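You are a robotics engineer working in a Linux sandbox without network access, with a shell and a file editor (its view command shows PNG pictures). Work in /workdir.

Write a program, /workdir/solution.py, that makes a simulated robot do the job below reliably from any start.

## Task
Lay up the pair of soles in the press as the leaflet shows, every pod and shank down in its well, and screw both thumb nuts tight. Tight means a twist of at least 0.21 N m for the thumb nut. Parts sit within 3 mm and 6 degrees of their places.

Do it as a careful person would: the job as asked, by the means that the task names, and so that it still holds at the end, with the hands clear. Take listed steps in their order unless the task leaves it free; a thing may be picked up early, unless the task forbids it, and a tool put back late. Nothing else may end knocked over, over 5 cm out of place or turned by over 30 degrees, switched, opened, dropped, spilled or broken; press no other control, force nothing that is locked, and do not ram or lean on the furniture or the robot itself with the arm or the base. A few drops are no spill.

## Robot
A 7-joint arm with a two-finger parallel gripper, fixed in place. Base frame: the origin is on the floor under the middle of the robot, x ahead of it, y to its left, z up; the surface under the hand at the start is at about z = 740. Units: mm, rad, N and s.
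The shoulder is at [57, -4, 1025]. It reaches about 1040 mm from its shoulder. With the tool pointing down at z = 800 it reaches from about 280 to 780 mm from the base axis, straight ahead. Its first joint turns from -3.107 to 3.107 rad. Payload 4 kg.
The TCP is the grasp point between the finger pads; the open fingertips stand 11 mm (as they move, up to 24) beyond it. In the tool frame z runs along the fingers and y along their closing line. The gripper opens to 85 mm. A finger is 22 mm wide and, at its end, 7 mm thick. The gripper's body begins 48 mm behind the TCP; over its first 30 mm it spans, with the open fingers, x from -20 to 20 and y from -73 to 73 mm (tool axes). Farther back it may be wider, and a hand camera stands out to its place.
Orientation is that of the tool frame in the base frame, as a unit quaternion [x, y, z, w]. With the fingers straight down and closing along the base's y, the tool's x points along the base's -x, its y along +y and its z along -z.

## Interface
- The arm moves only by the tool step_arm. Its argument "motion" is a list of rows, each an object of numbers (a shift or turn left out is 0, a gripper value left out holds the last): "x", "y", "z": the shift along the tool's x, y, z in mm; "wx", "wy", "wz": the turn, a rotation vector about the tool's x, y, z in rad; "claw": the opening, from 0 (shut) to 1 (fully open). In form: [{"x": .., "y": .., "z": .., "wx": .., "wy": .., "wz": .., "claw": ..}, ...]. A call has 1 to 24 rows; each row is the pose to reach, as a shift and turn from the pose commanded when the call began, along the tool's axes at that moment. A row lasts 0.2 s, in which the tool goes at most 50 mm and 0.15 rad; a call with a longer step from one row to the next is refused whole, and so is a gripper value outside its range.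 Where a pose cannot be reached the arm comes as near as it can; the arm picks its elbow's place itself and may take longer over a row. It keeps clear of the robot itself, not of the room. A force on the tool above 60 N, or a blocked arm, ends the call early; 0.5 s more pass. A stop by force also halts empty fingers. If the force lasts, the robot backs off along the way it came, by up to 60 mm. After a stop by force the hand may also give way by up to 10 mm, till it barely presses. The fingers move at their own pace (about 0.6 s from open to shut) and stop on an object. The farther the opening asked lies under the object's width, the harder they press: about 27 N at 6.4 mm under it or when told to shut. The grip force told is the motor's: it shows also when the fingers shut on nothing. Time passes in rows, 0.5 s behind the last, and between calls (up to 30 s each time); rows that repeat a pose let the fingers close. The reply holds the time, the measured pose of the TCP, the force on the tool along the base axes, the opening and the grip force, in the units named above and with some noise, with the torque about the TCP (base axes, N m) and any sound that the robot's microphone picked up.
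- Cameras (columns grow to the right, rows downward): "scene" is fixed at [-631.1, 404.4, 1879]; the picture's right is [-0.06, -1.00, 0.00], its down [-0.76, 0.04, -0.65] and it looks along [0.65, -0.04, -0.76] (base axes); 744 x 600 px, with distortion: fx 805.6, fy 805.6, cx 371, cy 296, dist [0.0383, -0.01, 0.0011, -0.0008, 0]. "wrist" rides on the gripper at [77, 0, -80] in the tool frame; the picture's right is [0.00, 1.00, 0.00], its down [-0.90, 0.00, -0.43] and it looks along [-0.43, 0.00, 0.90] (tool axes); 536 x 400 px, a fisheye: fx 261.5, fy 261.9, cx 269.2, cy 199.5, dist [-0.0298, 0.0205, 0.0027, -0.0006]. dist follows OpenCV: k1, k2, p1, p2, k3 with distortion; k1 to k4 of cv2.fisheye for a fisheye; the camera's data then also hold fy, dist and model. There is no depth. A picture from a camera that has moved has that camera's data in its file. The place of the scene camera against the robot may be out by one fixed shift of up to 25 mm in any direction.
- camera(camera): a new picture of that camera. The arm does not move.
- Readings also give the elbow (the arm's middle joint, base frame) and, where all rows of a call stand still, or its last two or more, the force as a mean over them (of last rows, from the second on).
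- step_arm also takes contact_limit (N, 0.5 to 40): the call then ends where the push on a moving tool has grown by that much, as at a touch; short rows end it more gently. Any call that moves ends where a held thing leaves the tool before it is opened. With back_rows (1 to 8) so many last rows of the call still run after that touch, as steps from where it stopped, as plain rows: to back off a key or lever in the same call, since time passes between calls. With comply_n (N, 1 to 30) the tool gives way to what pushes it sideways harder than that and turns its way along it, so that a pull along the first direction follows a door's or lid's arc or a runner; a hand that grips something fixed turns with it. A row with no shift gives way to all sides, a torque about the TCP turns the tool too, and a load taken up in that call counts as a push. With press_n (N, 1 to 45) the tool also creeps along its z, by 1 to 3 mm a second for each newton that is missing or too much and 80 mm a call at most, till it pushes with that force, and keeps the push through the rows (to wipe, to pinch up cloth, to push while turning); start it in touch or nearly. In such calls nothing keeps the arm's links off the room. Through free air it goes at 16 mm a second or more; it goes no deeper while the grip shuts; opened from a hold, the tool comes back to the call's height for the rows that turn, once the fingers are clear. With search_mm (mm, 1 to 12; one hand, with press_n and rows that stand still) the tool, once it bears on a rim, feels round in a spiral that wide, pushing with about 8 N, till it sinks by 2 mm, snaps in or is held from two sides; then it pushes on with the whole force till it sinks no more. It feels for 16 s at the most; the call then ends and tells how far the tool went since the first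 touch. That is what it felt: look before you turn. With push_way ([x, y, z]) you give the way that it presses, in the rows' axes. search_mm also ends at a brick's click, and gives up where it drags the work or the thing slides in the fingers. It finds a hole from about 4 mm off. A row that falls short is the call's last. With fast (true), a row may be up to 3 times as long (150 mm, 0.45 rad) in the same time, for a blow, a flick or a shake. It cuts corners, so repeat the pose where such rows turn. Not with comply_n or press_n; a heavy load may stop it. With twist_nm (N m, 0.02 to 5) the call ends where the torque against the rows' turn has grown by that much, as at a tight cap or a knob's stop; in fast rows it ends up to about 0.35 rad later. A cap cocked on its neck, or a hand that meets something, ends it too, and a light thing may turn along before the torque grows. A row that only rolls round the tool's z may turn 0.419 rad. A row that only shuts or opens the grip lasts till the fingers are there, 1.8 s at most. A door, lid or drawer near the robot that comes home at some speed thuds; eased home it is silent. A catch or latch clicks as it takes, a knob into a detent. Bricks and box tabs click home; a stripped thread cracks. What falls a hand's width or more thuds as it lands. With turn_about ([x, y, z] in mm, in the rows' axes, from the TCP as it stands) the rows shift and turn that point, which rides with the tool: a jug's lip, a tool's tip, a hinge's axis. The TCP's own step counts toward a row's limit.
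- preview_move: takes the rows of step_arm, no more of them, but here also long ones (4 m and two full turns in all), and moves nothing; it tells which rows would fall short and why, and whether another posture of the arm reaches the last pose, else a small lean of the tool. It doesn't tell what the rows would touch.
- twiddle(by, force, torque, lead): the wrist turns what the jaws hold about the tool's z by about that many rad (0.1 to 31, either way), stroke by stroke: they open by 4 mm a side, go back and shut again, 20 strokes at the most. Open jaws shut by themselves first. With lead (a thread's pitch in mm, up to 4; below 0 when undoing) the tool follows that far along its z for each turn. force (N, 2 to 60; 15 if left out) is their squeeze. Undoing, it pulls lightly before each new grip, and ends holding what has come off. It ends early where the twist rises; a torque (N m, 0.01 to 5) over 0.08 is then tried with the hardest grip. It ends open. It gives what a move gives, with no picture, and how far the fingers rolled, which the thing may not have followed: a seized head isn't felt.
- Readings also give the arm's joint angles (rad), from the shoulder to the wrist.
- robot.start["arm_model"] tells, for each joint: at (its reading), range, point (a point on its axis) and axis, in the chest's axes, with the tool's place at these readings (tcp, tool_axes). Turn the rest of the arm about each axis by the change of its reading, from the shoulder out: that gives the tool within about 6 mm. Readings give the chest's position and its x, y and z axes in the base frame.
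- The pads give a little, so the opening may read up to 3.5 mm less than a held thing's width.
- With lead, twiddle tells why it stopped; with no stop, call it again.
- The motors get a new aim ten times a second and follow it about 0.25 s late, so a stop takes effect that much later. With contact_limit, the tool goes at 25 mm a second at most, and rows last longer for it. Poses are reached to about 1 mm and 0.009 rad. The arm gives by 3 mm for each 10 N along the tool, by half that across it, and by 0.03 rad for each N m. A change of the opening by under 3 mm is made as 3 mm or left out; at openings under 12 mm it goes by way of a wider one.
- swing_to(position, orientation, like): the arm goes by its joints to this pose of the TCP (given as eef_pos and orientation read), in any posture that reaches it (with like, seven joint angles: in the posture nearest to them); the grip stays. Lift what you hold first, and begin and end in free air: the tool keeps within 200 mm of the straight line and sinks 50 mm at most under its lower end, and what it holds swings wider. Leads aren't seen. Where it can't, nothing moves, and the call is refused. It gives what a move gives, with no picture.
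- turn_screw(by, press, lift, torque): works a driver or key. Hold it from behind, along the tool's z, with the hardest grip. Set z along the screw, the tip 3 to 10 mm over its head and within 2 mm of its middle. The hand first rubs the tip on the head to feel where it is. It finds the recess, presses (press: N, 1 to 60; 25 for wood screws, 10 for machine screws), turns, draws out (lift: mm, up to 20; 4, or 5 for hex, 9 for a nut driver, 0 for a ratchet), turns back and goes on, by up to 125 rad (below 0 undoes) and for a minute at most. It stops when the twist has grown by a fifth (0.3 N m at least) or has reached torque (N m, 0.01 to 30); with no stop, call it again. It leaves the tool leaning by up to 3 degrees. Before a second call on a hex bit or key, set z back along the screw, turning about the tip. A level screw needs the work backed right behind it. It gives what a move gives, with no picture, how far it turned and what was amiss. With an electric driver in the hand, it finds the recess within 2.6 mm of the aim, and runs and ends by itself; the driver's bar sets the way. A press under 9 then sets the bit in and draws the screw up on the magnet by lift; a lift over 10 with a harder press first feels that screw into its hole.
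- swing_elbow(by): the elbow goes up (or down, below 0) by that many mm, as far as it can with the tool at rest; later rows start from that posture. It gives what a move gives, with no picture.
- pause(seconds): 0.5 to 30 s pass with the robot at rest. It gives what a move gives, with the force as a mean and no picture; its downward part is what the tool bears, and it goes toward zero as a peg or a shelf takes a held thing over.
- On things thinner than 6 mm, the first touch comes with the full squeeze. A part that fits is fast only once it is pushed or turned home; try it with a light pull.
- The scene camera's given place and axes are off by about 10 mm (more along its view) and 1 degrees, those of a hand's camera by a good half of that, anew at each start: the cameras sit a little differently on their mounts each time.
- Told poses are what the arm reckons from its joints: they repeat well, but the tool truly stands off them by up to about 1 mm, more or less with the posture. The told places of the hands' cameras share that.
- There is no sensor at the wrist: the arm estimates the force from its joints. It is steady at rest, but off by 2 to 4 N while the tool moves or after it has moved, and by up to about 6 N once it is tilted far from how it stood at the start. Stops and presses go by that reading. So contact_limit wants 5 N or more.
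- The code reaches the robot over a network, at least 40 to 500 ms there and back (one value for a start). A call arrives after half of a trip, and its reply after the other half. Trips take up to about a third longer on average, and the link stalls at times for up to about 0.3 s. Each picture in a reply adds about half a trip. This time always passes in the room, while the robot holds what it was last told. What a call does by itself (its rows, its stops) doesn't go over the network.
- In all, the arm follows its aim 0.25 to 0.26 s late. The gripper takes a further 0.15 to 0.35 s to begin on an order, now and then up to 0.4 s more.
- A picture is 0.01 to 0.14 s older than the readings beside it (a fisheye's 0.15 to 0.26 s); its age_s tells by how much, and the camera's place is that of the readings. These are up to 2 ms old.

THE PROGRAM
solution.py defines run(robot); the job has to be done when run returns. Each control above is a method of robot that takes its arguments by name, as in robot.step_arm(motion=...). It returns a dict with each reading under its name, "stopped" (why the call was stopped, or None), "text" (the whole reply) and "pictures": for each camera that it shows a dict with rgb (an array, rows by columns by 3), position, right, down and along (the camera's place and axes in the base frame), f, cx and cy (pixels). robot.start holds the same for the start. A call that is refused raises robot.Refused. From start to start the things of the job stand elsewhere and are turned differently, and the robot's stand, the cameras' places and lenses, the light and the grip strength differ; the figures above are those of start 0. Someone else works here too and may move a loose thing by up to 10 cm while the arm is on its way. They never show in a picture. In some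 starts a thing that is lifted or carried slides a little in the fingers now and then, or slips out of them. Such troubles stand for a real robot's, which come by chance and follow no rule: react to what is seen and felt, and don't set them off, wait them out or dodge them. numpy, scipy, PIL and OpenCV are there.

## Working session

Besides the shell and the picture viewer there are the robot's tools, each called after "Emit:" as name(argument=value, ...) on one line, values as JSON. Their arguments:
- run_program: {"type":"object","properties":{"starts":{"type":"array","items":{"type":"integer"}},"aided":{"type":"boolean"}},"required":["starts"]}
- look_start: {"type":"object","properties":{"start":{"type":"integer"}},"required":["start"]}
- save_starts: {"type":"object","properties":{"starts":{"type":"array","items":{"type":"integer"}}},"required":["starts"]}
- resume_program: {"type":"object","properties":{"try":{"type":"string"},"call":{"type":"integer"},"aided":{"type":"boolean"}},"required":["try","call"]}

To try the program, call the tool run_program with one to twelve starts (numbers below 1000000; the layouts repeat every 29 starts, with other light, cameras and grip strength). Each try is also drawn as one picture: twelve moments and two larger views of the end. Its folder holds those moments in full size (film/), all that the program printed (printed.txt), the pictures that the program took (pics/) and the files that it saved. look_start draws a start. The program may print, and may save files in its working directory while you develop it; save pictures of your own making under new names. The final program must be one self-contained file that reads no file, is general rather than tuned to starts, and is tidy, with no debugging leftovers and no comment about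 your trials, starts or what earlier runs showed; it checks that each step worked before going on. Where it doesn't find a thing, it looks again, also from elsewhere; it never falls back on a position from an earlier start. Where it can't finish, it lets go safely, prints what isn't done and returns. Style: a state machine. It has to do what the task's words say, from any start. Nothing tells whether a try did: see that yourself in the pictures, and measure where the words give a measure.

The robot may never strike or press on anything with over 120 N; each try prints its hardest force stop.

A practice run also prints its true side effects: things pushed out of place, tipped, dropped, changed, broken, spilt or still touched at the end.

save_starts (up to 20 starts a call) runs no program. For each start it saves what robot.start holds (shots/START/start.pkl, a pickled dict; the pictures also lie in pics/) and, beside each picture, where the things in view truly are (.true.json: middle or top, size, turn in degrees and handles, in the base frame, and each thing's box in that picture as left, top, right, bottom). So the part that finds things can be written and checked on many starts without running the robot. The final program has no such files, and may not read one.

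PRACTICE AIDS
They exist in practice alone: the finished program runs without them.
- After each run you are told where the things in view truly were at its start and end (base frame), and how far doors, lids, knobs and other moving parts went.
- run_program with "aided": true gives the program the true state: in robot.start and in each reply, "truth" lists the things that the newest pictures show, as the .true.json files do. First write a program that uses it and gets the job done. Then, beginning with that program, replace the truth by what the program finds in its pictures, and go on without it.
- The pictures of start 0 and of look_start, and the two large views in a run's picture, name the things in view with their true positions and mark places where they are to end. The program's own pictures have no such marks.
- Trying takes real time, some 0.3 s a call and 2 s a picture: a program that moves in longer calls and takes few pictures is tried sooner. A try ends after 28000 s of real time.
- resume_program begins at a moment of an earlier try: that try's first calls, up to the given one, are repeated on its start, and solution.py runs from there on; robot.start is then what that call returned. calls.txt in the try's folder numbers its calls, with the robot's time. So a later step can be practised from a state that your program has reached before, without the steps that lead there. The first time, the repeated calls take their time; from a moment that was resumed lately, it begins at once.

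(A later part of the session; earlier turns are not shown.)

```bash
cd /workdir && cat src/d_arm.py src/e_plan.py
```

```text
# ---------------------------------------------------------------- the arm

BASE_AXIS = np.array([60.0, 0.0])
SHOULDER = np.array([60.0, 0.0, 1025.0])
WRIST_TO_TCP = 309.5
STROKE = 85.0
TOUCHED = 'as was asked'
POSE_NOISE = np.diag([0.45] * 3 + [0.003] * 3) ** 2


class Setback(Exception):
    """A move did not work out; the text tells what was seen or felt."""


def polar(T):
    """A tool pose as radius and azimuth round the base axis, height, roll against the azimuth, tilt and lean."""
    x, y = T[:2, 3] - BASE_AXIS
    azimuth = np.arctan2(y, x)
    heading, pitch, lean = Rotation.from_matrix(T[:3, :3] @ FLIP).as_euler('ZYX')
    return np.array([np.hypot(x, y), azimuth, T[2, 3], wrap(heading - azimuth), -pitch, lean])


def from_polar(radius, azimuth, z, roll, tilt, lean=0.0):
    x, y = BASE_AXIS + radius * np.array([np.cos(azimuth), np.sin(azimuth)])
    return pose(down(azimuth + roll, tilt, lean), (x, y, z))


def in_reach(T, spare=0, rise=0):
    """Whether the arm gets to this pose, and to one so much higher, with so much to spare."""
    wrists = apply(T, [0, 0, -WRIST_TO_TCP]) + [[0, 0, 0], [0, 0, rise]]
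    return all(255 + spare < np.linalg.norm(wrist - SHOULDER) < 718 - spare for wrist in wrists)


def eased(count):
    """Shares of a way that start and end gently and never step by more than 1 / count."""
    n = int(np.ceil(count)) + 3
    speeds = np.minimum(np.minimum(np.arange(1, n + 1), np.arange(n, 0, -1)), 2.5)
    return np.cumsum(speeds) / speeds.sum()


def mileage(stops):
    """How far along their path these polar stops lie; a turn counts as 300 mm a radian."""
    radius, azimuth, z, roll, tilt, lean = np.diff(stops, axis=0).T
    shift = np.linalg.norm([radius, azimuth * stops[1:, 0], z], axis=0)
    turn = 300 * np.linalg.norm([azimuth + roll, tilt, lean], axis=0)
    return np.r_[0, np.cumsum(np.maximum(shift, turn) + 1e-9)]


def resample(stops, shares):
    miles = mileage(stops)
    return np.column_stack([np.interp(shares * miles[-1], miles, column) for column in stops.T])


def sweep(legs, step):
    """Poses along legs of polar stops, slowing down between the legs."""
    stops = [resample(leg, eased(mileage(leg)[-1] / step)) for leg in legs if mileage(leg)[-1] > 0.5]
    return [from_polar(*stop) for stop in np.vstack([*stops, legs[-1][-1]])]


class Arm:
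    """Drives the robot by poses in the base frame and keeps its latest readings.

    Rows count from the commanded pose, which is not told: a Kalman filter estimates it as the aim.
    """

    def __init__(self, robot):
        self.robot = robot
        self.settle(robot.start)

    def read(self, reply):
        self.T = pose(Rotation.from_quat(reply['orientation']).as_matrix(), reply['eef_pos'])
        self.gap = reply['finger_gap']
        self.joints = np.array(reply['joint angles'])
        self.force = np.array(reply['contact_force'])
        self.stopped = reply.get('stopped')
        self.text = reply['text']  #DEV
        self.squeeze = reply['gripper_force']  #DEV
        if self.stopped and 'as was asked' not in self.stopped:  #DEV
            log('   stopped:', self.stopped[:250], 'force', self.force, 'z %.1f' % self.T[2, 3])  #DEV

    def settle(self, reply):
        """Takes the measured pose as the aim, after a call that left the commanded one unknown."""
        self.read(reply)
        self.aim, self.doubt = self.T.copy(), 2 * POSE_NOISE

    def move_aim(self, T):
        back = inv(T) @ self.aim
        R = back[:3, :3]
        carry = np.block([[R, np.cross(back[:3, 3], R, axis=0)], [np.zeros((3, 3)), R]])
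        self.aim, self.doubt = T.copy(), carry @ self.doubt @ carry.T + 0.01 * POSE_NOISE

    def send(self, poses, gap=None, **options):
        """One call of step_arm; True if the tool got to the last pose."""
        rows = [dict(zip(('x', 'y', 'z', 'wx', 'wy', 'wz'), step_of(inv(self.aim) @ T).tolist())) for T in poses]
        if gap is not None:
            rows[0]['claw'] = float(np.clip(gap / STROKE, 0, 1))
        reply = self.robot.step_arm(motion=rows, **options)
        self.read(reply)
        miss = step_of(inv(poses[-1]) @ self.T)
        if self.stopped and TOUCHED in self.stopped:
            way = poses[-1][:3, 3] - self.aim[:3, 3]
            share = (self.T[:3, 3] - self.aim[:3, 3]) @ way / (way @ way)
            self.move_aim(self.aim @ nudge(share * step_of(inv(self.aim) @ poses[-1])))
            self.doubt += 0.3 * POSE_NOISE
            return False
        if self.stopped or np.linalg.norm(miss[:3]) > 7 or np.linalg.norm(miss[3:]) > 0.04:
            log('   off by', miss, self.text[-300:] if not self.stopped else '')  #DEV
            self.settle(reply)
            return False
        self.move_aim(poses[-1])
        self.miss = miss  #DEV
        return True

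    def refine_aim(self):
        """Draws the aim toward the measured pose; for use in free air."""
        gain = self.doubt @ np.linalg.inv(self.doubt + POSE_NOISE)
        self.aim = self.aim @ nudge(gain @ step_of(inv(self.aim) @ self.T))
        self.doubt = self.doubt - gain @ self.doubt

    def follow(self, poses, gap=None):
        """Runs through the poses in free air."""
        for first in range(0, len(poses), 24):
            rows = poses[first:first + 24]
            there = self.send(rows, None if first else gap)
            if not there and (self.stopped or apart(self.T, rows[-1]) > 20 or not self.send(self.straight(rows[-1], 35))):
                raise Setback(self.stopped or 'the arm fell short')
        self.refine_aim()

    def straight(self, T, step):
        shift, turn = T[:3, 3] - self.aim[:3, 3], logr(self.aim[:3, :3].T @ T[:3, :3])
        shares = eased(max(np.linalg.norm(shift) / step, np.linalg.norm(turn) / 0.12))
        return [pose(self.aim[:3, :3] @ rotv(turn * share), self.aim[:3, 3] + shift * share) for share in shares]

    def line(self, T, gap=None):
        self.follow(self.straight(T, 35) + [T], gap)

    def rise(self, by, gap=None):
        """Goes straight up by so much, or as far as the arm reaches."""
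        poses = [raised(self.aim, height) for height in np.linspace(by, min(by, 20), 10)]
        self.line(next((T for T in poses if in_reach(T, -4)), poses[-1]), gap)

    def feel(self, T, limit=7.0, step=4.0):
        """Moves slowly toward T and stops at a touch; True if there was one."""
        step = max(step, np.linalg.norm(T[:3, 3] - self.aim[:3, 3]) / 20)
        there = self.send(self.straight(T, step), contact_limit=limit)
        if self.stopped and TOUCHED not in self.stopped:
            raise Setback(self.stopped)
        return not there

    def feel_round(self, radius):
        """Presses down lightly in a spiral until what is held sinks in."""
        way = (self.aim[:3, :3].T @ [0, 0, -1.0]).tolist()
        self.settle(self.robot.step_arm(motion=[{}, {}], press_n=8, search_mm=radius, push_way=way))
        self.doubt *= 100

    def twiddle(self, by, torque):
        """Screws on what lies between the jaws; returns the angle turned and whether the torque was reached."""
        reply = self.robot.twiddle(by=by, lead=PITCH, torque=torque)
        self.settle(reply)
        log('   twiddle', by, torque, reply['fingers rolled'], reply['strokes'], reply.get('heard'), self.gap)  #DEV
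        if self.stopped and 'twist' not in self.stopped:
            raise Setback(self.stopped)
        return reply['fingers rolled'], bool(self.stopped)

    def ends(self, T):
        """The aim and T in polar form, with rolls between which the wrist's range lets it turn."""
        start, end = polar(self.aim), polar(T)
        start[3] = self.joints[6] + wrap(start[3] - self.joints[6])
        if abs(end[3] - start[3]) > np.pi and abs(end[3]) > np.pi - 0.1:
            end[3] -= 2 * np.pi * np.sign(end[3])
        return start, end

    def grip(self, gap):
        self.send([self.aim], gap)


# ---------------------------------------------------------------- planning

SHUT_BY = 7.0
SOLE_GRIPS = [(-15, 6.4, 0, 52, 0), (-28, 5.3, 0.1, 54, 0.6), (-6, 6.8, 0, 56, 0.6), (-45, 3.5, 0.1, 59, 2),
              (54, -0.6, -0.28, 75, 2), (-69, 1.3, 0.05, 61, 2.5)]


@dataclass(eq=False)
class Grip:
    """The tool's pose in a part's frame, the width between the pads and the opening to come in with.

    A final grip suits putting the part into the press; the others only serve to bring it nearer.
    """
    T: np.ndarray
    width: float
    opening: float
    final: bool
    cost: float


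def make_grips(x, y, z, headings, tilts, width, final=False, cost=0.0, aside=0.0):
    """Grips whose pads are centred on (x, y), or so far aside of it, with their lowest corner at height z."""
    tip = tip_reach(width)
    for heading in headings:
        for tilt in tilts:
            R = down(heading, tilt)
            middle = R @ [aside - 11 * np.sign(tilt) * ramp(abs(tilt), 0.18, 0.8), 0, tip]
            T = pose(R, (x - middle[0], y - middle[1], z - R[2, 2] * tip + 11 * abs(R[2, 0])))
            for room, extra in ((14, 0.0), (7, 0.5)):
                yield Grip(T, width, min(width + room, STROKE), final, cost + extra + 0.5 * abs(tilt))


@cache
def grips(kind, side):
    both, across = (0, np.pi), (np.pi / 2, -np.pi / 2)
    tilts = np.radians([-20, -10, 0, 10, 20, 30, 40, 50, 58])
    if kind.round:
        around, width = np.radians(np.arange(0, 360, 15)), 2 * kind.size
        found = [*make_grips(0, 0, 6.5 if kind is NUT else 4.0, around, [0], width, final=True),
                 *make_grips(0, 0, 1.5, around, tilts, width),
                 *make_grips(0, 0, 5.0, around, tilts[2:], width, cost=1.0),
                 *(grip for aside in (-6, 6) for grip in make_grips(0, 0, 2.5, around, [0], width, cost=0.4, aside=aside))]
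    elif kind is SHANK:
        found = [*make_grips(0, 0, 4.0, both, [0], 18, final=True), *make_grips(0, 0, 1.5, across, tilts, 60)]
        for x, z in product((0, -14, 14, -27, 27), (1.5, 5.0)):
            found += make_grips(x, 0, z, both, tilts, 18, cost=abs(x) / 30 + z / 5)
    elif kind is BAR:
        found = [*make_grips(24, 0, 2.0, [0], [0], 28, final=True), *make_grips(-24, 0, 2.0, [np.pi], [0], 28, final=True),
                 *(grip for x in range(-60, 61, 20) for grip in make_grips(x, 0, 1.5, both, tilts, 28, cost=abs(x) / 20))]
    elif kind is BOARD:
        x, y, length, width = HANDLE
        found = [*make_grips(x + 6, side * y, 12, both, [0], width, final=True),
                 *make_grips(x + 6, side * y, 10.5, both, tilts, width),
                 *make_grips(x, side * y, 10.5, across, tilts, length, cost=0.3)]
    else:
        z = 1.5 if kind is OUTSOLE else 4.0
        found = [*make_grips(-22, side * 5.8, z, [0], [0.18], 52, final=True)]
        for x, y, turn, width, cost in SOLE_GRIPS:
            found += make_grips(x, side * y, 1.5, side * turn + np.array(both), tilts, width, cost=cost)
        if kind is MIDSOLE:
            for turn in np.radians(np.arange(-60, 61, 20)):
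                x, y = np.array(HEEL_WELL) - 26 * np.array([np.cos(turn), np.sin(turn)])
                headings = side * turn + np.array(across)
                found += make_grips(x, side * y, 8.5, headings, tilts, 13, cost=3.0)
    return found


@cache
def hand_points(gap):
    """Points all over the gripper, its camera and the wrist, in the tool frame."""
    points = []
    for half, profile in hand_blocks(gap):
        rim = np.linspace(profile, np.roll(profile, 1, axis=0), 7).reshape(-1, 2)
        points += [(x, side * y, z) for x in np.linspace(-half, half, 6) for y, z in rim for side in (1, -1)]
    points += [(x, y, z) for x, y in circle(0, 0, 47, 30)[0] for z in range(-260, -79, 20)]
    points += [(x, y, z) for x in range(45, 106, 6) for y in range(-30, 31, 6) for z in (-64, -120)]
    return np.array(points)


def awkwardness(T):
    roll = abs(polar(T)[3])
    return 0.3 * roll + 1.5 * ramp(roll, 2.5, 3.0)


class Terrain:
    """Heights of all that stands on the table, grown sideways by a margin, on a millimetre grid."""
    CORNER, SIZE = np.array([-500, -900]), (1800, 1050)

    def __init__(self, press, leaflet, parts, margin):
        self.to_press = inv(press)
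        self.heights = np.full(self.SIZE, TABLE, np.float32)
        self.paint(press, PLATE_OUTLINE, 0)
        for k in range(10):
            self.paint(leaflet, rectangle(140 + 7.5 * k, 0, 300 - 15 * k, LEAFLET_WIDTH + 20, 2, 2, 0), 32 * (k + 1))
        for part in sorted(parts, key=lambda part: part.T[2, 3]):
            for curve, height in [(part.kind.outline, part.kind.height), *part.kind.relief]:
                self.paint(part.T, curve, height, part.side)
        for side in (LEFT, RIGHT):
            for pin in PINS:
                self.paint(press, circle(*pin, 3.8, 12), PIN_TOP, side)
            self.paint(press, circle(STUD_X, STUD_Y, 4.2, 12), STUD_TOP, side)
        self.heights = cv2.dilate(self.heights, cv2.getStructuringElement(cv2.MORPH_ELLIPSE, (2 * margin + 1,) * 2))

    def cells(self, points):
        return (apply(self.to_press, points)[:, :2] - self.CORNER).round().astype(np.int32)

    def paint(self, T, curve, height, side=LEFT):
        rim = apply(T, at_height(curve[0] * [1, side], height))
        cells = self.cells(rim)
        corner = cells.min(0)
        inside = cv2.fillPoly(np.zeros(np.ptp(cells, axis=0)[::-1] + 1, np.uint8), [cells - corner], 1)
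        x, y = np.clip(np.argwhere(inside.T) + corner, 0, np.array(self.SIZE[::-1]) - 1).T
        plane = np.linalg.lstsq(np.c_[cells, np.ones(len(cells))], rim[:, 2], rcond=None)[0]
        self.heights[y, x] = np.minimum(plane[0] * x + plane[1] * y + plane[2], rim[:, 2].max())

    def headroom(self, T, points):
        """How far the lowest of these points, placed at T, lies above what is under it."""
        placed = apply(T, points)
        x, y = np.clip(self.cells(placed), 0, np.array(self.SIZE[::-1]) - 1).T
        return (placed[:, 2] - self.heights[y, x]).min()


class Planner:
    """Chooses grips and places at which the arm reaches and the hand touches nothing."""

    def __init__(self, press, leaflet, parts):
        self.tight, self.roomy, self.wide = (Terrain(press, leaflet, parts, margin) for margin in (2, 5, 14))

    def cost(self, tool, opening, spare=0, rise=100):
        points = hand_points(round(opening))
        if not in_reach(tool, spare, rise) or self.tight.headroom(tool, points) < 0.2:
            return np.inf
        return awkwardness(tool) + (self.roomy.headroom(tool, points) < 0.2)

    def lies_free(self, part):
        """Whether the part lies on the table with nothing under it."""
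        return not part.astray and self.tight.headroom(part.T, 0.97 * body_points(part.kind, part.side)) > -0.5

    def ranked(self, kind, side, T, final):
        """The usable grips on a part at T, the best first."""
        costs = {grip: grip.cost + self.cost(T @ grip.T, grip.opening) + np.abs(polar(T @ grip.T)[4:]) @ (1.5, 4)
                 for grip in grips(kind, side) if grip.final == final}
        return sorted((grip for grip in costs if costs[grip] < np.inf), key=costs.get)

    def staging(self, part, grip, held, table, last=True):
        """A free place on the table to set a part down at; None if there is none.

        It is one where a final grip suits the part if this is to be the last halt, else one well nearer to the robot.
        """
        body = body_points(part.kind, part.side)
        finals = [final for final in grips(part.kind, part.side) if final.final]
        heading = heading_of(part.T @ inv(held)) - heading_of(inv(held))
        spots = [(np.hypot(*(xy - part.T[:2, 3])) + 100 * abs(turn), *xy, heading + turn)
                 for xy in table.spots for turn in np.radians(np.arange(-180, 180, 15))]
        if not last:
            farthest = np.inf if part.astray else polar(part.T)[0] - 25
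            spots = [(0.2 * cost + abs(radius - 500), x, y, yaw) for cost, x, y, yaw in spots
                     if (radius := np.hypot(*([x, y] - BASE_AXIS))) < farthest]
        for terrain, spare, limit in ((self.wide, 15, 0.6), (self.roomy, 5, 1.0), (self.roomy, 0, 1.7), (self.roomy, 0, np.inf)):
            for _, x, y, yaw in sorted(spots):
                spot = flat(x, y, TABLE, yaw)
                tool = spot @ inv(held)
                if (terrain.headroom(spot, body) > -0.5 and in_reach(tool, rise=100)
                        and table.holds(apply(spot, body[:len(body) // 3:6]))
                        and (not last or any(self.cost(spot @ final.T, final.opening, spare) < limit for final in finals))
                        and self.cost(tool, grip.opening) < limit + 0.4):
                    return spot
        return None


class Table:
    """The part of the table's top that is known for sure: the hull of all that was seen lying on it."""

    def __init__(self, points):
        self.hull = cv2.convexHull(points[:, :2].astype(np.float32))
        grid = np.mgrid[-700:800:25, -700:800:25].reshape(2, -1).T
        self.spots = [xy for xy in grid if 330 < np.linalg.norm(xy - BASE_AXIS) < 760 and self.holds([xy])]

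    def inset(self, point):
        """How far inside the point lies."""
        return cv2.pointPolygonTest(self.hull, (float(point[0]), float(point[1])), True)

    def holds(self, points):
        return all(self.inset(point) >= 0 for point in points)


def bowed(start, end, press=None, x=None):
    """Polar stops 10 mm apart from start to end, on a way that bows out to this x of the press frame if one is given."""
    t = np.linspace(0, np.pi, 300)
    shares = (1 - np.sign(np.cos(t)) * np.abs(np.cos(t)) ** 0.6) / 2
    stops = start + np.outer(shares, end - start)
    if x is not None:
        a, b = (apply(inv(press), from_polar(*stop)[:3, 3]) for stop in (start, end))
        way = a + np.outer(shares, b - a)
        way[:, 0] += (x - way[:, 0]) * np.abs(np.sin(t)) ** 0.6
        ahead, left = (apply(press, way)[:, :2] - BASE_AXIS).T
        stops[:, 0], stops[:, 1] = np.hypot(ahead, left), np.arctan2(left, ahead)
    return resample(stops, np.linspace(0, 1, int(mileage(stops)[-1] / 10) + 2))


def route(terrain, start, end, points, headroom, table=None):
    """Legs that lead up, across and down with these points of the hand just over the terrain.

    Low ways well inside the table are preferred to short ones, so that what slips out of the fingers does not fall far.
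    """
    best, least = None, np.inf
    for x in (None, -170, -140, -90, -40, 40, 90):
        stops = bowed(start, end, inv(terrain.to_press), x)
        miles, poses = mileage(stops), [from_polar(*stop) for stop in stops]
        needs = stops[:, 2] + headroom - [terrain.headroom(T, points) for T in poses]
        slopes = needs - 0.8 * np.maximum(np.abs(miles[:, None] - miles) - 20, 0)
        unhindered = (slopes.max(1) <= stops[:, 2]).all()
        stops[:, 2] = np.maximum(stops[:, 2], slopes.max(1))
        whole = np.vstack([start, stops, end])
        cost = np.diff(mileage(whole)) @ (1 + ((whole[1:, 2] - min(start[2], end[2])) / 30) ** 2)
        if table:
            cost += 8 * np.diff(miles) @ [1 - ramp(table.inset(T[:3, 3]), 0, 50) for T in poses[1:]]
        if cost < least and (x is None or all(in_reach(from_polar(*stop)) for stop in stops[2:-2:2])):
            best, least = [whole[:2], stops, whole[-2:]], cost
        if unhindered:
            break
    return best
```

```bash
cd /workdir && sed -n 1,290p src/f_job.py
```

```text
# ---------------------------------------------------------------- the job

PATIENCE = 9
SNUG, TIGHT, PROOF = 0.06, 0.3, 0.255
STATIONS = [[(-60, -340), (-240, -340), (-250, 0), (-240, 340), (-60, 340)],
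            [(-170, 500), (-200, 170), (-200, -170), (-170, -500)],
            [(40, -480), (20, -220), (20, 220), (40, 480)]]


class Job:
    """The state machine: each state is a method that returns the next one, or raises a Setback."""

    def __init__(self, robot):
        self.robot = robot
        self.arm = Arm(robot)
        self.told_mount = inv(self.arm.T) @ camera_pose(robot.start['pictures']['wrist'])
        self.mount = self.told_mount
        self.white = np.ones(3)
        self.press = self.leaflet = self.table = None
        self.todo = leaflet_steps()
        self.loose, self.placed, self.setbacks = [], [], []
        self.part = self.grip = self.held = self.stretch = self.turn = None
        self.attempts, self.views = 0, []
        self.nut_holds = {}
        self.twists = [(RIGHT, SNUG), (LEFT, TIGHT), (RIGHT, TIGHT), (LEFT, PROOF), (RIGHT, PROOF), (LEFT, PROOF)]

    def work(self, state=None):
        state = state or self.find_press
        while state:
            snapshot(self, state)  #DEV
            try:
                state = state()
            except (Setback, self.robot.Refused) as setback:
                log('!! setback in', state.__name__, str(setback)[:150])  #DEV
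                self.setbacks.append(str(setback))
                state = self.recover if len(self.setbacks) < PATIENCE else self.give_up

    # seeing

    def look(self, balance=False):
        picture = self.robot.camera(camera='wrist')['pictures']['wrist']
        if balance:
            self.white = table_colour(picture)
        view = View(picture, camera_pose(picture) @ inv(self.told_mount), self.mount, self.arm.gap, self.white)
        LOOKS.append((self.arm.gap, view.tool))  #DEV
        return view

    def off_limits(self, T):
        """Whether no part can lie on the table there: under the press or the leaflet, or far out of reach."""
        x, y, _ = apply(inv(self.leaflet), T[:3, 3])
        under_press = (np.abs(apply(inv(self.press), T[:3, 3])[:2]) < (122, 133)).all()
        return under_press or (x > -15 and abs(y) < LEAFLET_WIDTH / 2 + 10 + 0.3 * x) or polar(T)[0] > 1050

    def wanted(self):
        return [(step.kind, step.side if step.kind.sided else LEFT) for step in self.todo]

    def missing(self):
        wanted, seen = self.wanted(), [(part.kind, part.side) for part in self.loose if not part.missed]
        return [entry for entry in wanted if seen.count(entry) < wanted.count(entry)]

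    def note(self, view, span=480):
        """Brings the list of loose parts up to date with a view."""
        wanted = self.wanted()
        for kind, side in dict.fromkeys(wanted):
            known = [part for part in self.loose if (part.kind, part.side) == (kind, side)]
            fits = [found for found in spot(view, kind, side, span) if not self.off_limits(found.T)]
            for part in known:
                distance = np.linalg.norm(part.T[:3, 3] - view.T[:3, 3])
                same = next((found for found in fits if apart(found.T, part.T) < 0.5 * kind.size + 4), None)
                if same:
                    fits.remove(same)
                if same and (part.missed or not part.astray):
                    if distance < part.range + 60 or apart(same.T, part.T) > 6:
                        part.T, part.range = kind.nearest(same.T, part.T), distance
                    part.missed = False
                elif distance < 330 and not part.astray and view.shows(apply(part.T, 1.2 * body_points(kind, side))).all():
                    part.missed = not confirm(view, part)
                    if part.missed:  #DEV
                        log('   missed', kind.name, self.show(part.T))  #DEV
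            for found in fits:
                lost = [part for part in known if part.missed] if len(known) >= wanted.count((kind, side)) else []
                part = min(lost, key=lambda part: apart(part.T, found.T)) if lost else Part(kind, side, found.T)
                part.T, part.range, part.missed = found.T, np.linalg.norm(found.T[:3, 3] - view.T[:3, 3]), False
                if not lost:
                    known.append(part)
                    self.loose.append(part)
                if self.table:  #DEV
                    log('   new', kind.name, self.show(found.T), found.match, len(lost))  #DEV
            surplus = len(known) - wanted.count((kind, side))
            for part in [part for part in known if part.missed and part is not self.part][:max(surplus, 0)]:
                self.loose.remove(part)

    def show(self, T):  #DEV
        T = inv(self.press) @ T  #DEV
        return np.r_[T[:3, 3], np.degrees(Rotation.from_matrix(T[:3, :3]).as_euler('xyz'))].round(1)  #DEV

    def gauge_hold(self, view):
        """Measures how the part lies in the fingers, where it may have slid."""
        kind = self.part.kind
        shape, guess = kind.shape(self.part.side), view.tool @ self.held
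        found = fit([view], shape, guess, (3, 1, 0.4, 0.005, 0.03, 0.02 * (not kind.round)), stretch=self.stretch)
        if found.match < 0.8:
            slack = (8, 1, 0.4, 0.005, 0.03, 0) if kind.round else (8, 3, 2, 0.03, 0.1, 0.1)
            wider = fit([view], shape, guess, slack, (24, 16, 10, 7, 4, 2.5, 2), self.stretch)
            found = wider if wider.match > found.match + 0.1 else found
        change = step_of(inv(guess) @ found.T)  #DEV
        log('   in hand', change[:3], np.degrees(change[3:]), found.seen, found.match)  #DEV
        if found.match > 0.5:
            self.held = inv(view.tool) @ found.T

    # places

    def midsole(self, side):
        return next(part for part in self.placed if part.kind is MIDSOLE and part.side == side)

    def place(self, step=None):
        """Where the part of a step is to end; of the current one if none is named."""
        step = step or self.todo[0]
        if step.kind in INSERTS:
            return self.midsole(step.side).T @ inv(flat(0, step.side * SOLE_Y, OUTSOLE.height)) @ step.place
        return self.press @ step.place

    def entry(self):
        """How far above its place the part first meets what guides it."""
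        step = self.todo[0]
        return WELL_DEPTH if step.kind in INSERTS else (PIN_TOP if step.kind.sided else STUD_TOP) - step.place[2, 3]

    def tool_over(self, height):
        """The tool's pose that holds the part so high above its place."""
        return raised(self.place() @ self.turn, height) @ inv(self.held)

    def standing(self):
        """How high above its place the held part is."""
        return (self.arm.T @ self.held)[2, 3] - self.place()[2, 3]

    # moving

    def planner(self, without=None):
        return Planner(self.press, self.leaflet, [part for part in self.loose + self.placed if part is not without])

    def fly(self, T, gap=None):
        start, end = self.arm.ends(T)
        if self.leaflet is None:
            self.arm.follow(sweep([bowed(start, end)], 38), gap)
            return
        points = np.vstack([hand_points(round(opening)) for opening in (self.arm.gap, gap or self.arm.gap)])
        headroom, step, table = 14.0, 38, None
        if self.held is not None:
            points = np.vstack([points, apply(self.held, body_points(self.part.kind, self.part.side))])
            headroom, step, table = 8 + 0.055 * self.part.kind.size, 30, self.table
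        terrain = Terrain(self.press, self.leaflet, self.loose + self.placed, 14)
        self.arm.follow(sweep(route(terrain, start, end, points, headroom, table), step), gap)

    def overhead(self, x, y, z=1040, tilt=0.35):
        """A pose to look down from, over (x, y) in the press frame; it shifts a little after each setback."""
        count = len(self.setbacks)
        x, y = np.add((x, y), 30 * min(count, 1) * rotz(2.4 * count)[:2, 0])
        radius, *rest = polar(self.press @ pose(down(0, tilt), (x, y, z - PLATE)))
        return from_polar(np.clip(radius, 330, 650), *rest)

    def let_go(self):
        self.arm.grip(self.arm.gap + 8)
        self.held = None

    def choose(self, parts):
        """A part and a grip on it: one that suits the press if there is one, else one to bring it nearer with."""
        planner = self.planner()
        parts = sorted(parts, key=lambda part: (not part.astray, apart(part.T, self.place())))
        for last, part in product((True, False), parts):
            for grip in [] if part.astray else planner.ranked(part.kind, part.side, part.T, final=True):
                return part, grip
            others = self.planner(without=part)
            for grip in (others if part.astray else planner).ranked(part.kind, part.side, part.T, final=False)[:6]:
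                if others.staging(part, grip, inv(grip.T), self.table, last) is not None:
                    log('   stage with', polar(part.T @ grip.T)[3:], grip.width, last)  #DEV
                    return part, grip
        raise Setback('the hand cannot get at it')

    # states: getting to know the bench

    def find_press(self):
        for azimuth in np.radians([22, 50, -5, 80, -35]) + 0.07 * len(self.setbacks):
            self.fly(from_polar(500, azimuth, 1050, 0, 0.35))
            view = self.look(balance=True)
            for _, guess in search(view, PRINT, view.below(PLATE)):
                found = fit([view], PRINT, guess, (20, 20, 15, 0.03, 0.03, 0.1))
                if found.match > 0.78 and found.seen > 0.7:
                    self.press = flat(*found.T[:2, 3], PLATE, yaw_of(found.T))
                    return self.gauge
        raise Setback('the press is not to be seen')

    def gauge(self):
        views, offsets = [], [np.zeros(6)]
        for x, y, z, heading, tilt in ((0, 40, 140, np.pi / 2, 0.1), (-25, 60, 115, 0, 0.2), (-70, 0, 170, 0, 0.3),
                                       (-25, -60, 115, 0, 0.2), (0, -40, 140, -np.pi / 2, 0.1)):
            self.fly(self.press @ pose(down(heading, tilt), (x, y, z)))
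            views.append(self.look())
            offsets.append(step_of(inv(self.arm.T) @ views[-1].tool))
        mount, press, match = calibrate(views, self.mount, self.press)
        if match < 0.6:
            raise Setback('the views of the press do not agree')
        self.press = press
        self.mount, self.told_mount = (nudge(np.mean(offsets, axis=0)) @ T for T in (mount, self.told_mount))
        log('press', self.press[:3, 3], np.degrees(yaw_of(self.press)), 'miss', match, 'told', self.told_mount[:3, 3])  #DEV
        return self.find_leaflet

    def find_leaflet(self):
        for y in (0, -120, 120):
            self.fly(self.overhead(-40, y))
            view = self.look()
            for _, guess in search(view, LEAFLET_FOOT, view.below(TABLE), count=40):
                local = inv(self.press) @ guess
                if 128 < local[0, 3] < 280 and abs(local[1, 3]) < 300 and abs(yaw_of(local)) < 0.45:
                    self.leaflet = guess
                    log('leaflet', self.show(guess))  #DEV
                    np.savez('calib.npz', mount=self.mount, told=self.told_mount, press=self.press, white=self.white, leaflet=guess)  #DEV
                    self.note(view)
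                    return self.survey
        raise Setback('the leaflet is not to be seen')

    def survey(self):
        for stations in STATIONS:
            for x, y in stations:
                self.fly(self.overhead(x, y), STROKE)
                self.note(self.look())
                if self.table and not self.missing():
                    return self.seek
            if not self.missing():
                break
        if not self.table:
            self.table = Table(np.vstack([apply(self.press, at_height(PLATE_OUTLINE[0], 0)),
                                          *(apply(part.T, body_points(part.kind, part.side)) for part in self.loose)]))
        log('missing', [(kind.name, side) for kind, side in self.missing()], len(self.loose))  #DEV
        return self.seek

    # states: fetching a part

    def seek(self):
        if not self.todo:
            return self.tighten
        for _ in range(3):
            parts = [part for part in self.loose if (part.kind, part.side) == self.wanted()[0]]
            self.part = min(parts, key=lambda part: (part.missed, not part.astray), default=None)
            if all(part.missed for part in parts):
                raise Setback('the part is not to be seen')
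            part, grip = self.part, self.grip = self.choose([part for part in parts if not part.missed])
            log('==', str(self.todo[0]), self.show(part.T), 'r', polar(part.T)[0])  #DEV
            before = part.T
            self.fly(part.T @ grip.T @ flat(0, 0, -100), grip.opening)
            if part.astray:
                return self.pick
            self.note(self.look(), 300)
            if (not part.missed and apart(before, part.T) < 15 and abs(yaw_of(inv(before) @ part.T)) < 0.2
                    and self.planner().cost(part.T @ grip.T, grip.opening) < np.inf):
                return self.pick
        raise Setback('the part does not stay where it was seen')

    def pick(self):
        part, grip = self.part, self.grip
        tool = part.T @ grip.T
        upward = np.array([0, 0, 1.0]) - tool[2, 1] * tool[:3, 1]
        self.arm.line(flat(*28 * upward) @ tool)
        view = self.look()
        if part.astray:
            self.views.append(view)
            part.T = refit(self.views, part.kind, part.side, part.T).T
            if len(self.views) < 6 and np.linalg.norm(step_of(inv(tool) @ part.T @ grip.T) / ([6] * 3 + [0.1] * 3)) > 1:
                return self.seek
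        found = confirm(view, part)
        log('   confirm', self.show(part.T), found and (self.show(found.T).tolist(), round(found.match, 2).item()))  #DEV
        if not found:
            raise Setback('the part is not under the hand')
        part.T = found.T
        tool = part.T @ grip.T
        if self.arm.feel(tool, 8, step=9) and self.arm.T[2, 3] - tool[2, 3] > 2.5:
            raise Setback('the fingers came down on something')
        self.arm.grip(grip.width - SHUT_BY)
        view = self.look()
        guess = part.T @ flat(0, 0, 0, yaw_of(inv(part.T) @ tool) * part.kind.round)
        slack = (5, 5, 0, 0, 0, 0.1 * (not part.kind.round), 0.02, 0.05)
        found = fit([view], part.kind.shape(part.side), guess, slack, (12, 7, 4, 2.5, 2))
        log('   shut', self.arm.gap, self.arm.squeeze, 'moved', step_of(inv(guess) @ found.T)[[0, 1, 5]] * [1, 1, 57.3], found.seen, found.match, found.stretch * 100, 'J', self.arm.joints[[5, 6]])  #DEV
        if not self.gripping() or (grip.final and not part.kind.round and found.match < 0.4):
            raise Setback('the fingers did not shut on the part as planned')
        self.held, self.stretch = inv(view.tool) @ found.T, found.stretch
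        if found.match < (0.7 if part.kind.round else 0.4):
            self.held, self.stretch = inv(view.tool) @ guess, np.zeros(2)
            self.held[1, 3] = inv(grip.T)[1, 3]
        self.loose.remove(part)
        return self.carry if grip.final else self.set_down
```

```bash
cd /workdir && sed -n 290,540p src/f_job.py; cat dev/tail.py; cat build.py
```

```text
        return self.carry if grip.final else self.set_down

    def gripping(self):
        return abs(self.arm.gap - self.grip.width) < 4

    def set_down(self):
        part = self.part
        planner = self.planner()
        spots = (planner.staging(part, self.grip, self.held, self.table, last) for last in (True, False))
        spot = next((spot for spot in spots if spot is not None), part.T)
        log('   set down at', self.show(spot))  #DEV
        self.fly(raised(spot, 25) @ inv(self.held))
        self.gauge_hold(self.look())
        self.arm.feel(raised(spot, -1.5) @ inv(self.held))
        self.let_go()
        part.T, part.range = spot, np.inf
        self.loose.append(part)
        self.arm.rise(35)
        return self.seek

    # states: putting it into the press

    def carry(self):
        kind, planner = self.part.kind, self.planner()
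        turns = kind.turns()
        seated = raised(self.place(), WELL_DEPTH - 2 if kind in INSERTS else 1)
        costs = [planner.cost(seated @ turn @ inv(self.held), self.grip.width + 7, rise=30) for turn in turns]
        self.turn, self.attempts = turns[int(np.argmin(costs))], 0
        log('   goal cost', min(costs), np.degrees(yaw_of(self.turn)))  #DEV
        if min(costs) == np.inf:
            raise Setback('the part lies badly in the fingers')
        self.fly(self.tool_over(self.entry() + 14))
        return self.align

    def align(self):
        part = self.part
        view = self.look()
        self.gauge_hold(view)
        if lean_of(self.grip.T @ self.held) > 0.12:
            raise Setback('the part has tipped in the fingers')
        if part.kind in INSERTS:
            view.hide(apply(view.tool @ self.held, [(x, y, z) for x, y in part.kind.outline[0] for z in (0, 10)]))
            base = self.midsole(self.todo[0].side)
            found = fit([view], MIDSOLE.shape(base.side), base.T, (2, 2, 0, 0, 0, 0.02), (4, 2.5, 2))
            log('   midsole', self.show(base.T)[[0, 1, 5]], self.show(found.T)[[0, 1, 5]], found.seen, found.match)  #DEV
            if found.match > 0.5:
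                base.T = found.T
        self.arm.line(self.tool_over(self.entry() + 4))
        return self.seat

    def seat(self):
        kind = self.part.kind
        enough = WELL_DEPTH - 1.2 if kind in INSERTS else THREAD + 3 if kind is NUT else 2.5
        self.attempts += 1
        self.arm.feel(self.tool_over(THREAD - 2 if kind is NUT else -2))
        log('   seat', self.standing(), step_of(inv(self.place() @ self.turn) @ self.arm.T @ self.held) * [1, 1, 1, 57.3, 57.3, 57.3], self.arm.force)  #DEV
        if self.standing() > enough and (kind in (BAR, NUT) or self.attempts > 1):
            self.arm.feel_round(3)
            log('   felt round', step_of(inv(self.place() @ self.turn) @ self.arm.T @ self.held) * [1, 1, 1, 57.3, 57.3, 57.3])  #DEV
        if not self.gripping():
            raise Setback('the part left the fingers')
        if self.standing() > enough:
            self.arm.rise(self.entry() + 14 - self.standing())
            if self.attempts > 2:
                raise Setback('the part does not go in')
            return self.align
        if kind is NUT:
            return self.run_down
        self.release()
        return self.tamp if kind in INSERTS else self.check

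    def release(self):
        """Lets go in the press; until it is checked, the part counts as a loose one that lies there."""
        self.let_go()
        self.part.T = self.place() @ self.turn
        self.loose.append(self.part)

    def tamp(self):
        """Presses a pod or shank down with the shut fingers, and feels whether it is flush."""
        flush = raised(self.place(), WELL_DEPTH + tip_reach(0))
        flush[:3, :3] = down(yaw_of(self.arm.aim))
        self.arm.rise(14)
        self.arm.line(raised(flush, 12), 0)
        self.arm.feel(raised(flush, -3), step=3)
        if self.arm.T[2, 3] > flush[2, 3] + 1.8:
            self.arm.feel_round(2)
        log('   tamp', self.arm.T[2, 3] - flush[2, 3])  #DEV
        if self.arm.T[2, 3] > flush[2, 3] + 1.8:
            raise Setback('the part stands proud of its well')
        return self.check

    def check(self):
        """Looks whether the part lies in its place."""
        part, place = self.part, self.place() @ self.turn
        self.arm.rise(35 if part.kind is NUT else 60, 45 if part.kind.size < 60 else None)
        view = self.look()
        if part.kind in INSERTS:
            there = fills_well(view, part.kind, place)
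        else:
            slack = (1, 1, 4, 0, 0, 0) if part.kind is NUT else (3, 3, 0, 0, 0, 0.03)
            found = fit([view], part.kind.shape(part.side), place, slack)
            log('   lies', step_of(inv(place) @ found.T)[[0, 1, 2, 5]] * [1, 1, 1, 57.3], found.seen, found.match)  #DEV
            least, leeway = (0.4, 4.5) if part.kind is NUT else (0.55, 3.0)
            there = found.match > least and np.linalg.norm((found.T - place)[:3, 3]) < leeway
            place = found.T if part.kind.sided else place
        if not there:
            raise Setback('the part does not show in its place')
        part.T = place
        return self.tick_off

    def tick_off(self):
        self.loose.remove(self.part)
        self.placed.append(self.part)
        self.todo.pop(0)
        self.setbacks.clear()
        self.part, self.views = None, []
        if len(self.placed) >= STOP:  #DEV
            return None  #DEV
        return self.seek

    # states: the nuts

    def run_down(self):
        """Screws a nut on until it is just short of the bar, which would otherwise be levered up."""
        self.nut_holds[self.todo[0].side] = raised(self.arm.T, -self.standing())
        self.part.T, self.held = self.place(), None
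        self.loose.append(self.part)
        left = 2 * np.pi * (THREAD - 0.7) / PITCH
        for _ in range(5):
            turned, _ = self.arm.twiddle(min(left, 20), SNUG)
            left -= turned
            if left < 2:
                return self.check
        raise Setback('the nut does not run on its thread')

    def tighten(self):
        """Tightens the nuts by turns, until neither gives any more."""
        side, torque = self.twists[0]
        hold = self.nut_holds[side]
        self.fly(raised(hold, 35), 44)
        self.look()  #DEV
        if self.arm.feel(hold, 8, step=9) and self.arm.T[2, 3] > hold[2, 3] + 3:
            raise Setback('the fingers came down on a nut')
        turned, reached = self.arm.twiddle(8, torque)
        self.arm.rise(35)
        if not reached:
            self.twists[0] = side, min(torque, PROOF)
            raise Setback('a nut does not come tight')
        self.twists.pop(0)
        settled = torque == PROOF and turned < 0.5 and len(self.twists) < 3
        return self.tighten if self.twists and not settled else self.finish

    # states: when something went wrong, and the end

    def recover(self):
        """Gets the hand empty and clear, then goes on by looking."""
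        part = self.part
        if self.table is None:
            return self.find_press if self.leaflet is None else self.survey
        if self.held is not None and self.gripping():
            return self.set_down
        if self.held is not None:
            lost, self.held = self.arm.T @ self.held, None
            log('   lost at', self.show(lost), self.arm.gap)  #DEV
            part.T = flat(*lost[:2, 3], TABLE, yaw_of(lost))
            self.loose.append(part)
        self.withdraw()
        if part is None:
            return self.survey if self.todo else self.tighten
        part.missed = True
        return self.hunt

    def withdraw(self):
        if self.arm.gap > 3:
            self.let_go()
        self.arm.rise(max(TABLE + 190 - self.arm.T[2, 3], 5))

    def viewpoint(self, T, roll):
        """A free pose from which the camera sees T, rolled about the tool's axis."""
        distance, azimuth = polar(T)[:2]
        planner = self.planner()
        for radius in np.clip(distance - np.arange(0, 200, 30), 290, 630):
            tool = from_polar(radius, azimuth, TABLE + 210, 0, np.arctan2(distance - radius, 300)) @ flat(0, 0, 0, roll)
            if planner.wide.headroom(tool, hand_points(STROKE)) > 20:
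                break
        return tool

    def hunt(self):
        """Looks for a part from three sides round where it was last, be it on the table or on other things."""
        part, self.views, repeats = self.part, [], max(len(self.setbacks) - 1, 0)
        aside = flat(*40 * min(repeats, 2) * rotz(2.4 * repeats)[:2, 0], 0)
        for roll in np.array([0, 1.3, -1.3]) + 0.3 * np.sin(2.4 * repeats):
            self.fly(self.viewpoint(aside @ part.T, roll), STROKE)
            self.views.append(self.look())
            self.note(self.views[-1])
            if not repeats and not part.missed and self.planner(without=part).lies_free(part):
                return self.seek
        others = [other for other in self.loose + self.placed if other.kind is part.kind and other is not part]
        strays = [found for found in spot_astray(self.views, part.kind, part.side, part.T, 130 + 40 * min(repeats, 2))
                  if all(apart(found.T, other.T) > 8 for other in others)]
        log('   astray at' if strays else '   not found', *[(self.show(f.T).tolist(), round(f.match, 2).item()) for f in strays[:2]])  #DEV
        for step in [step for step in self.todo if step.kind is part.kind and step.kind in INSERTS]:
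            place = self.place(step)
            sunk = strays and np.linalg.norm((strays[0].T - place)[:3, 3]) < 8.5
            if sunk or (not strays and all(fills_well(view, part.kind, place) for view in self.views)):
                self.todo.remove(step)
                self.todo.insert(0, step)
                return self.revisit
        part.missed = not strays
        if not strays:
            return self.survey
        part.T = strays[0].T
        return self.seek

    def revisit(self):
        """Goes over a well whose part turned out to lie in it."""
        self.part.T, self.part.missed, self.turn = self.place(), False, np.eye(4)
        planner, point = self.planner(), raised(self.place(), WELL_DEPTH + tip_reach(0) + 3)[:3, 3]
        tool = min((pose(down(heading), point) for heading in np.radians(range(0, 360, 15))),
                   key=lambda tool: planner.cost(tool, 0, rise=30))
        self.fly(raised(tool, 10), 0)
        return self.tamp

    def finish(self):
        self.fly(self.overhead(-60, 0))
        self.look()  #DEV
        print('Done: the soles are laid up and both nuts are tight.')

    def give_up(self):
        try:
            if self.held is not None and self.gripping():
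                self.set_down()
        except (Setback, self.robot.Refused):
            pass
        try:
            self.withdraw()
        except (Setback, self.robot.Refused):
            pass
        undone = [str(step) for step in self.todo] + ['tightening the nuts']
        print(f'Stopped, as {self.setbacks[-1]}. Not done: {", ".join(undone)}.')


def run(robot):
    Job(robot).work()


# ---- development harness
import pickle, io, base64
LOOKS, SNAPS, CALLS = [], {}, [0]
def log(*words):
    with open('log.txt', 'a') as f:
        print('%3d' % len(LOOKS), *[np.array2string(np.asarray(w), precision=2, suppress_small=True, max_line_width=200) if isinstance(w, (np.ndarray, float)) else w for w in words], file=f)
class _Counted:
    def __init__(s, robot): s._r = robot; s.start = robot.start; s.Refused = robot.Refused
    def __getattr__(s, name):
        f = getattr(s._r, name)
        def call(**kw):
            CALLS[0] += 1
            return f(**kw)
        return call
class _P(pickle.Pickler):
    def persistent_id(s, o):
        if isinstance(o, Kind): return 'K' + o.name
        if isinstance(o, _Counted): return 'robot'
        if isinstance(o, type) and globals().get(o.__name__) is o: return 'C' + o.__name__
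        if getattr(o, '__self__', None).__class__ is Job: return 'M' + o.__name__
import time
BEGAN = time.time()
def snapshot(job, state):
    if time.time() - BEGAN > 7500:
        raise RuntimeError('real time is up')
    f = io.BytesIO(); _P(f).dump(({**job.__dict__, 'views': []}, state.__name__))
    pickle.dump(LOOKS, open('looks.pkl', 'wb'))
    SNAPS.setdefault(CALLS[0], (state.__name__, str(job.todo[0]) if job.todo else '', f.getvalue()))
def run(robot):
    robot = _Counted(robot)
    try:
        if RESUME is None:
            return Job(robot).work()
        job = Job.__new__(Job)
        class _U(pickle.Unpickler):
            def persistent_load(s, k):
                if k[0] == 'M': return getattr(job, k[1:])
                return robot if k == 'robot' else globals()[k[1:]] if k[0] == 'C' else next(x for x in STOCK if x.name == k[1:])
        CALLS[0] = RESUME[0]
        d, name = _U(io.BytesIO(base64.b64decode(RESUME[1]))).load()
        job.__dict__.update(FRESH); job.__dict__.update(d)
        np.savez('calib.npz', mount=job.mount, told=job.told_mount, press=job.press, white=job.white)
        job.work(getattr(job, RESUME[2] or name))
    finally:
        pickle.dump(LOOKS, open('looks.pkl', 'wb')); pickle.dump(SNAPS, open('snaps.pkl', 'wb'))
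FRESH = {}
"""build.py final | build.py [stop=N] [from=RUN:CALL[:state]] [extra=file]"""
import sys,glob,pickle,base64,re,subprocess
src=''.join(open(f).read() for f in sorted(glob.glob('/workdir/src/*.py')))
o=dict(a.split('=') for a in sys.argv[1:] if '=' in a)
if 'final' in sys.argv:
    out=''.join(l for l in src.splitlines(True) if '#DEV' not in l)
    out=re.sub(r'\n\n\n+(    )',r'\n\n\1',out); out=re.sub(r'\n{4,}','\n\n\n',out)
else:
    out=src+open('/workdir/dev/tail.py').read()+f"STOP = {o.get('stop',99)}\n"
    if 'from' in o:
        run,call,*st=o['from'].split(':'); S=pickle.load(open(glob.glob(f'/workdir/runs/{run}*')[0]+'/snaps.pkl','rb'))
        out+=f"RESUME = ({call}, {base64.b64encode(S[int(call)][2])!r}, {(st or [None])[0]!r})\n"
    else: out+="RESUME = None\n"
    if 'extra' in o: out+=open(o['extra']).read()
open('/workdir/solution.py','w').write(out)
subprocess.run([sys.executable,'-c','import solution'],cwd='/workdir')
```

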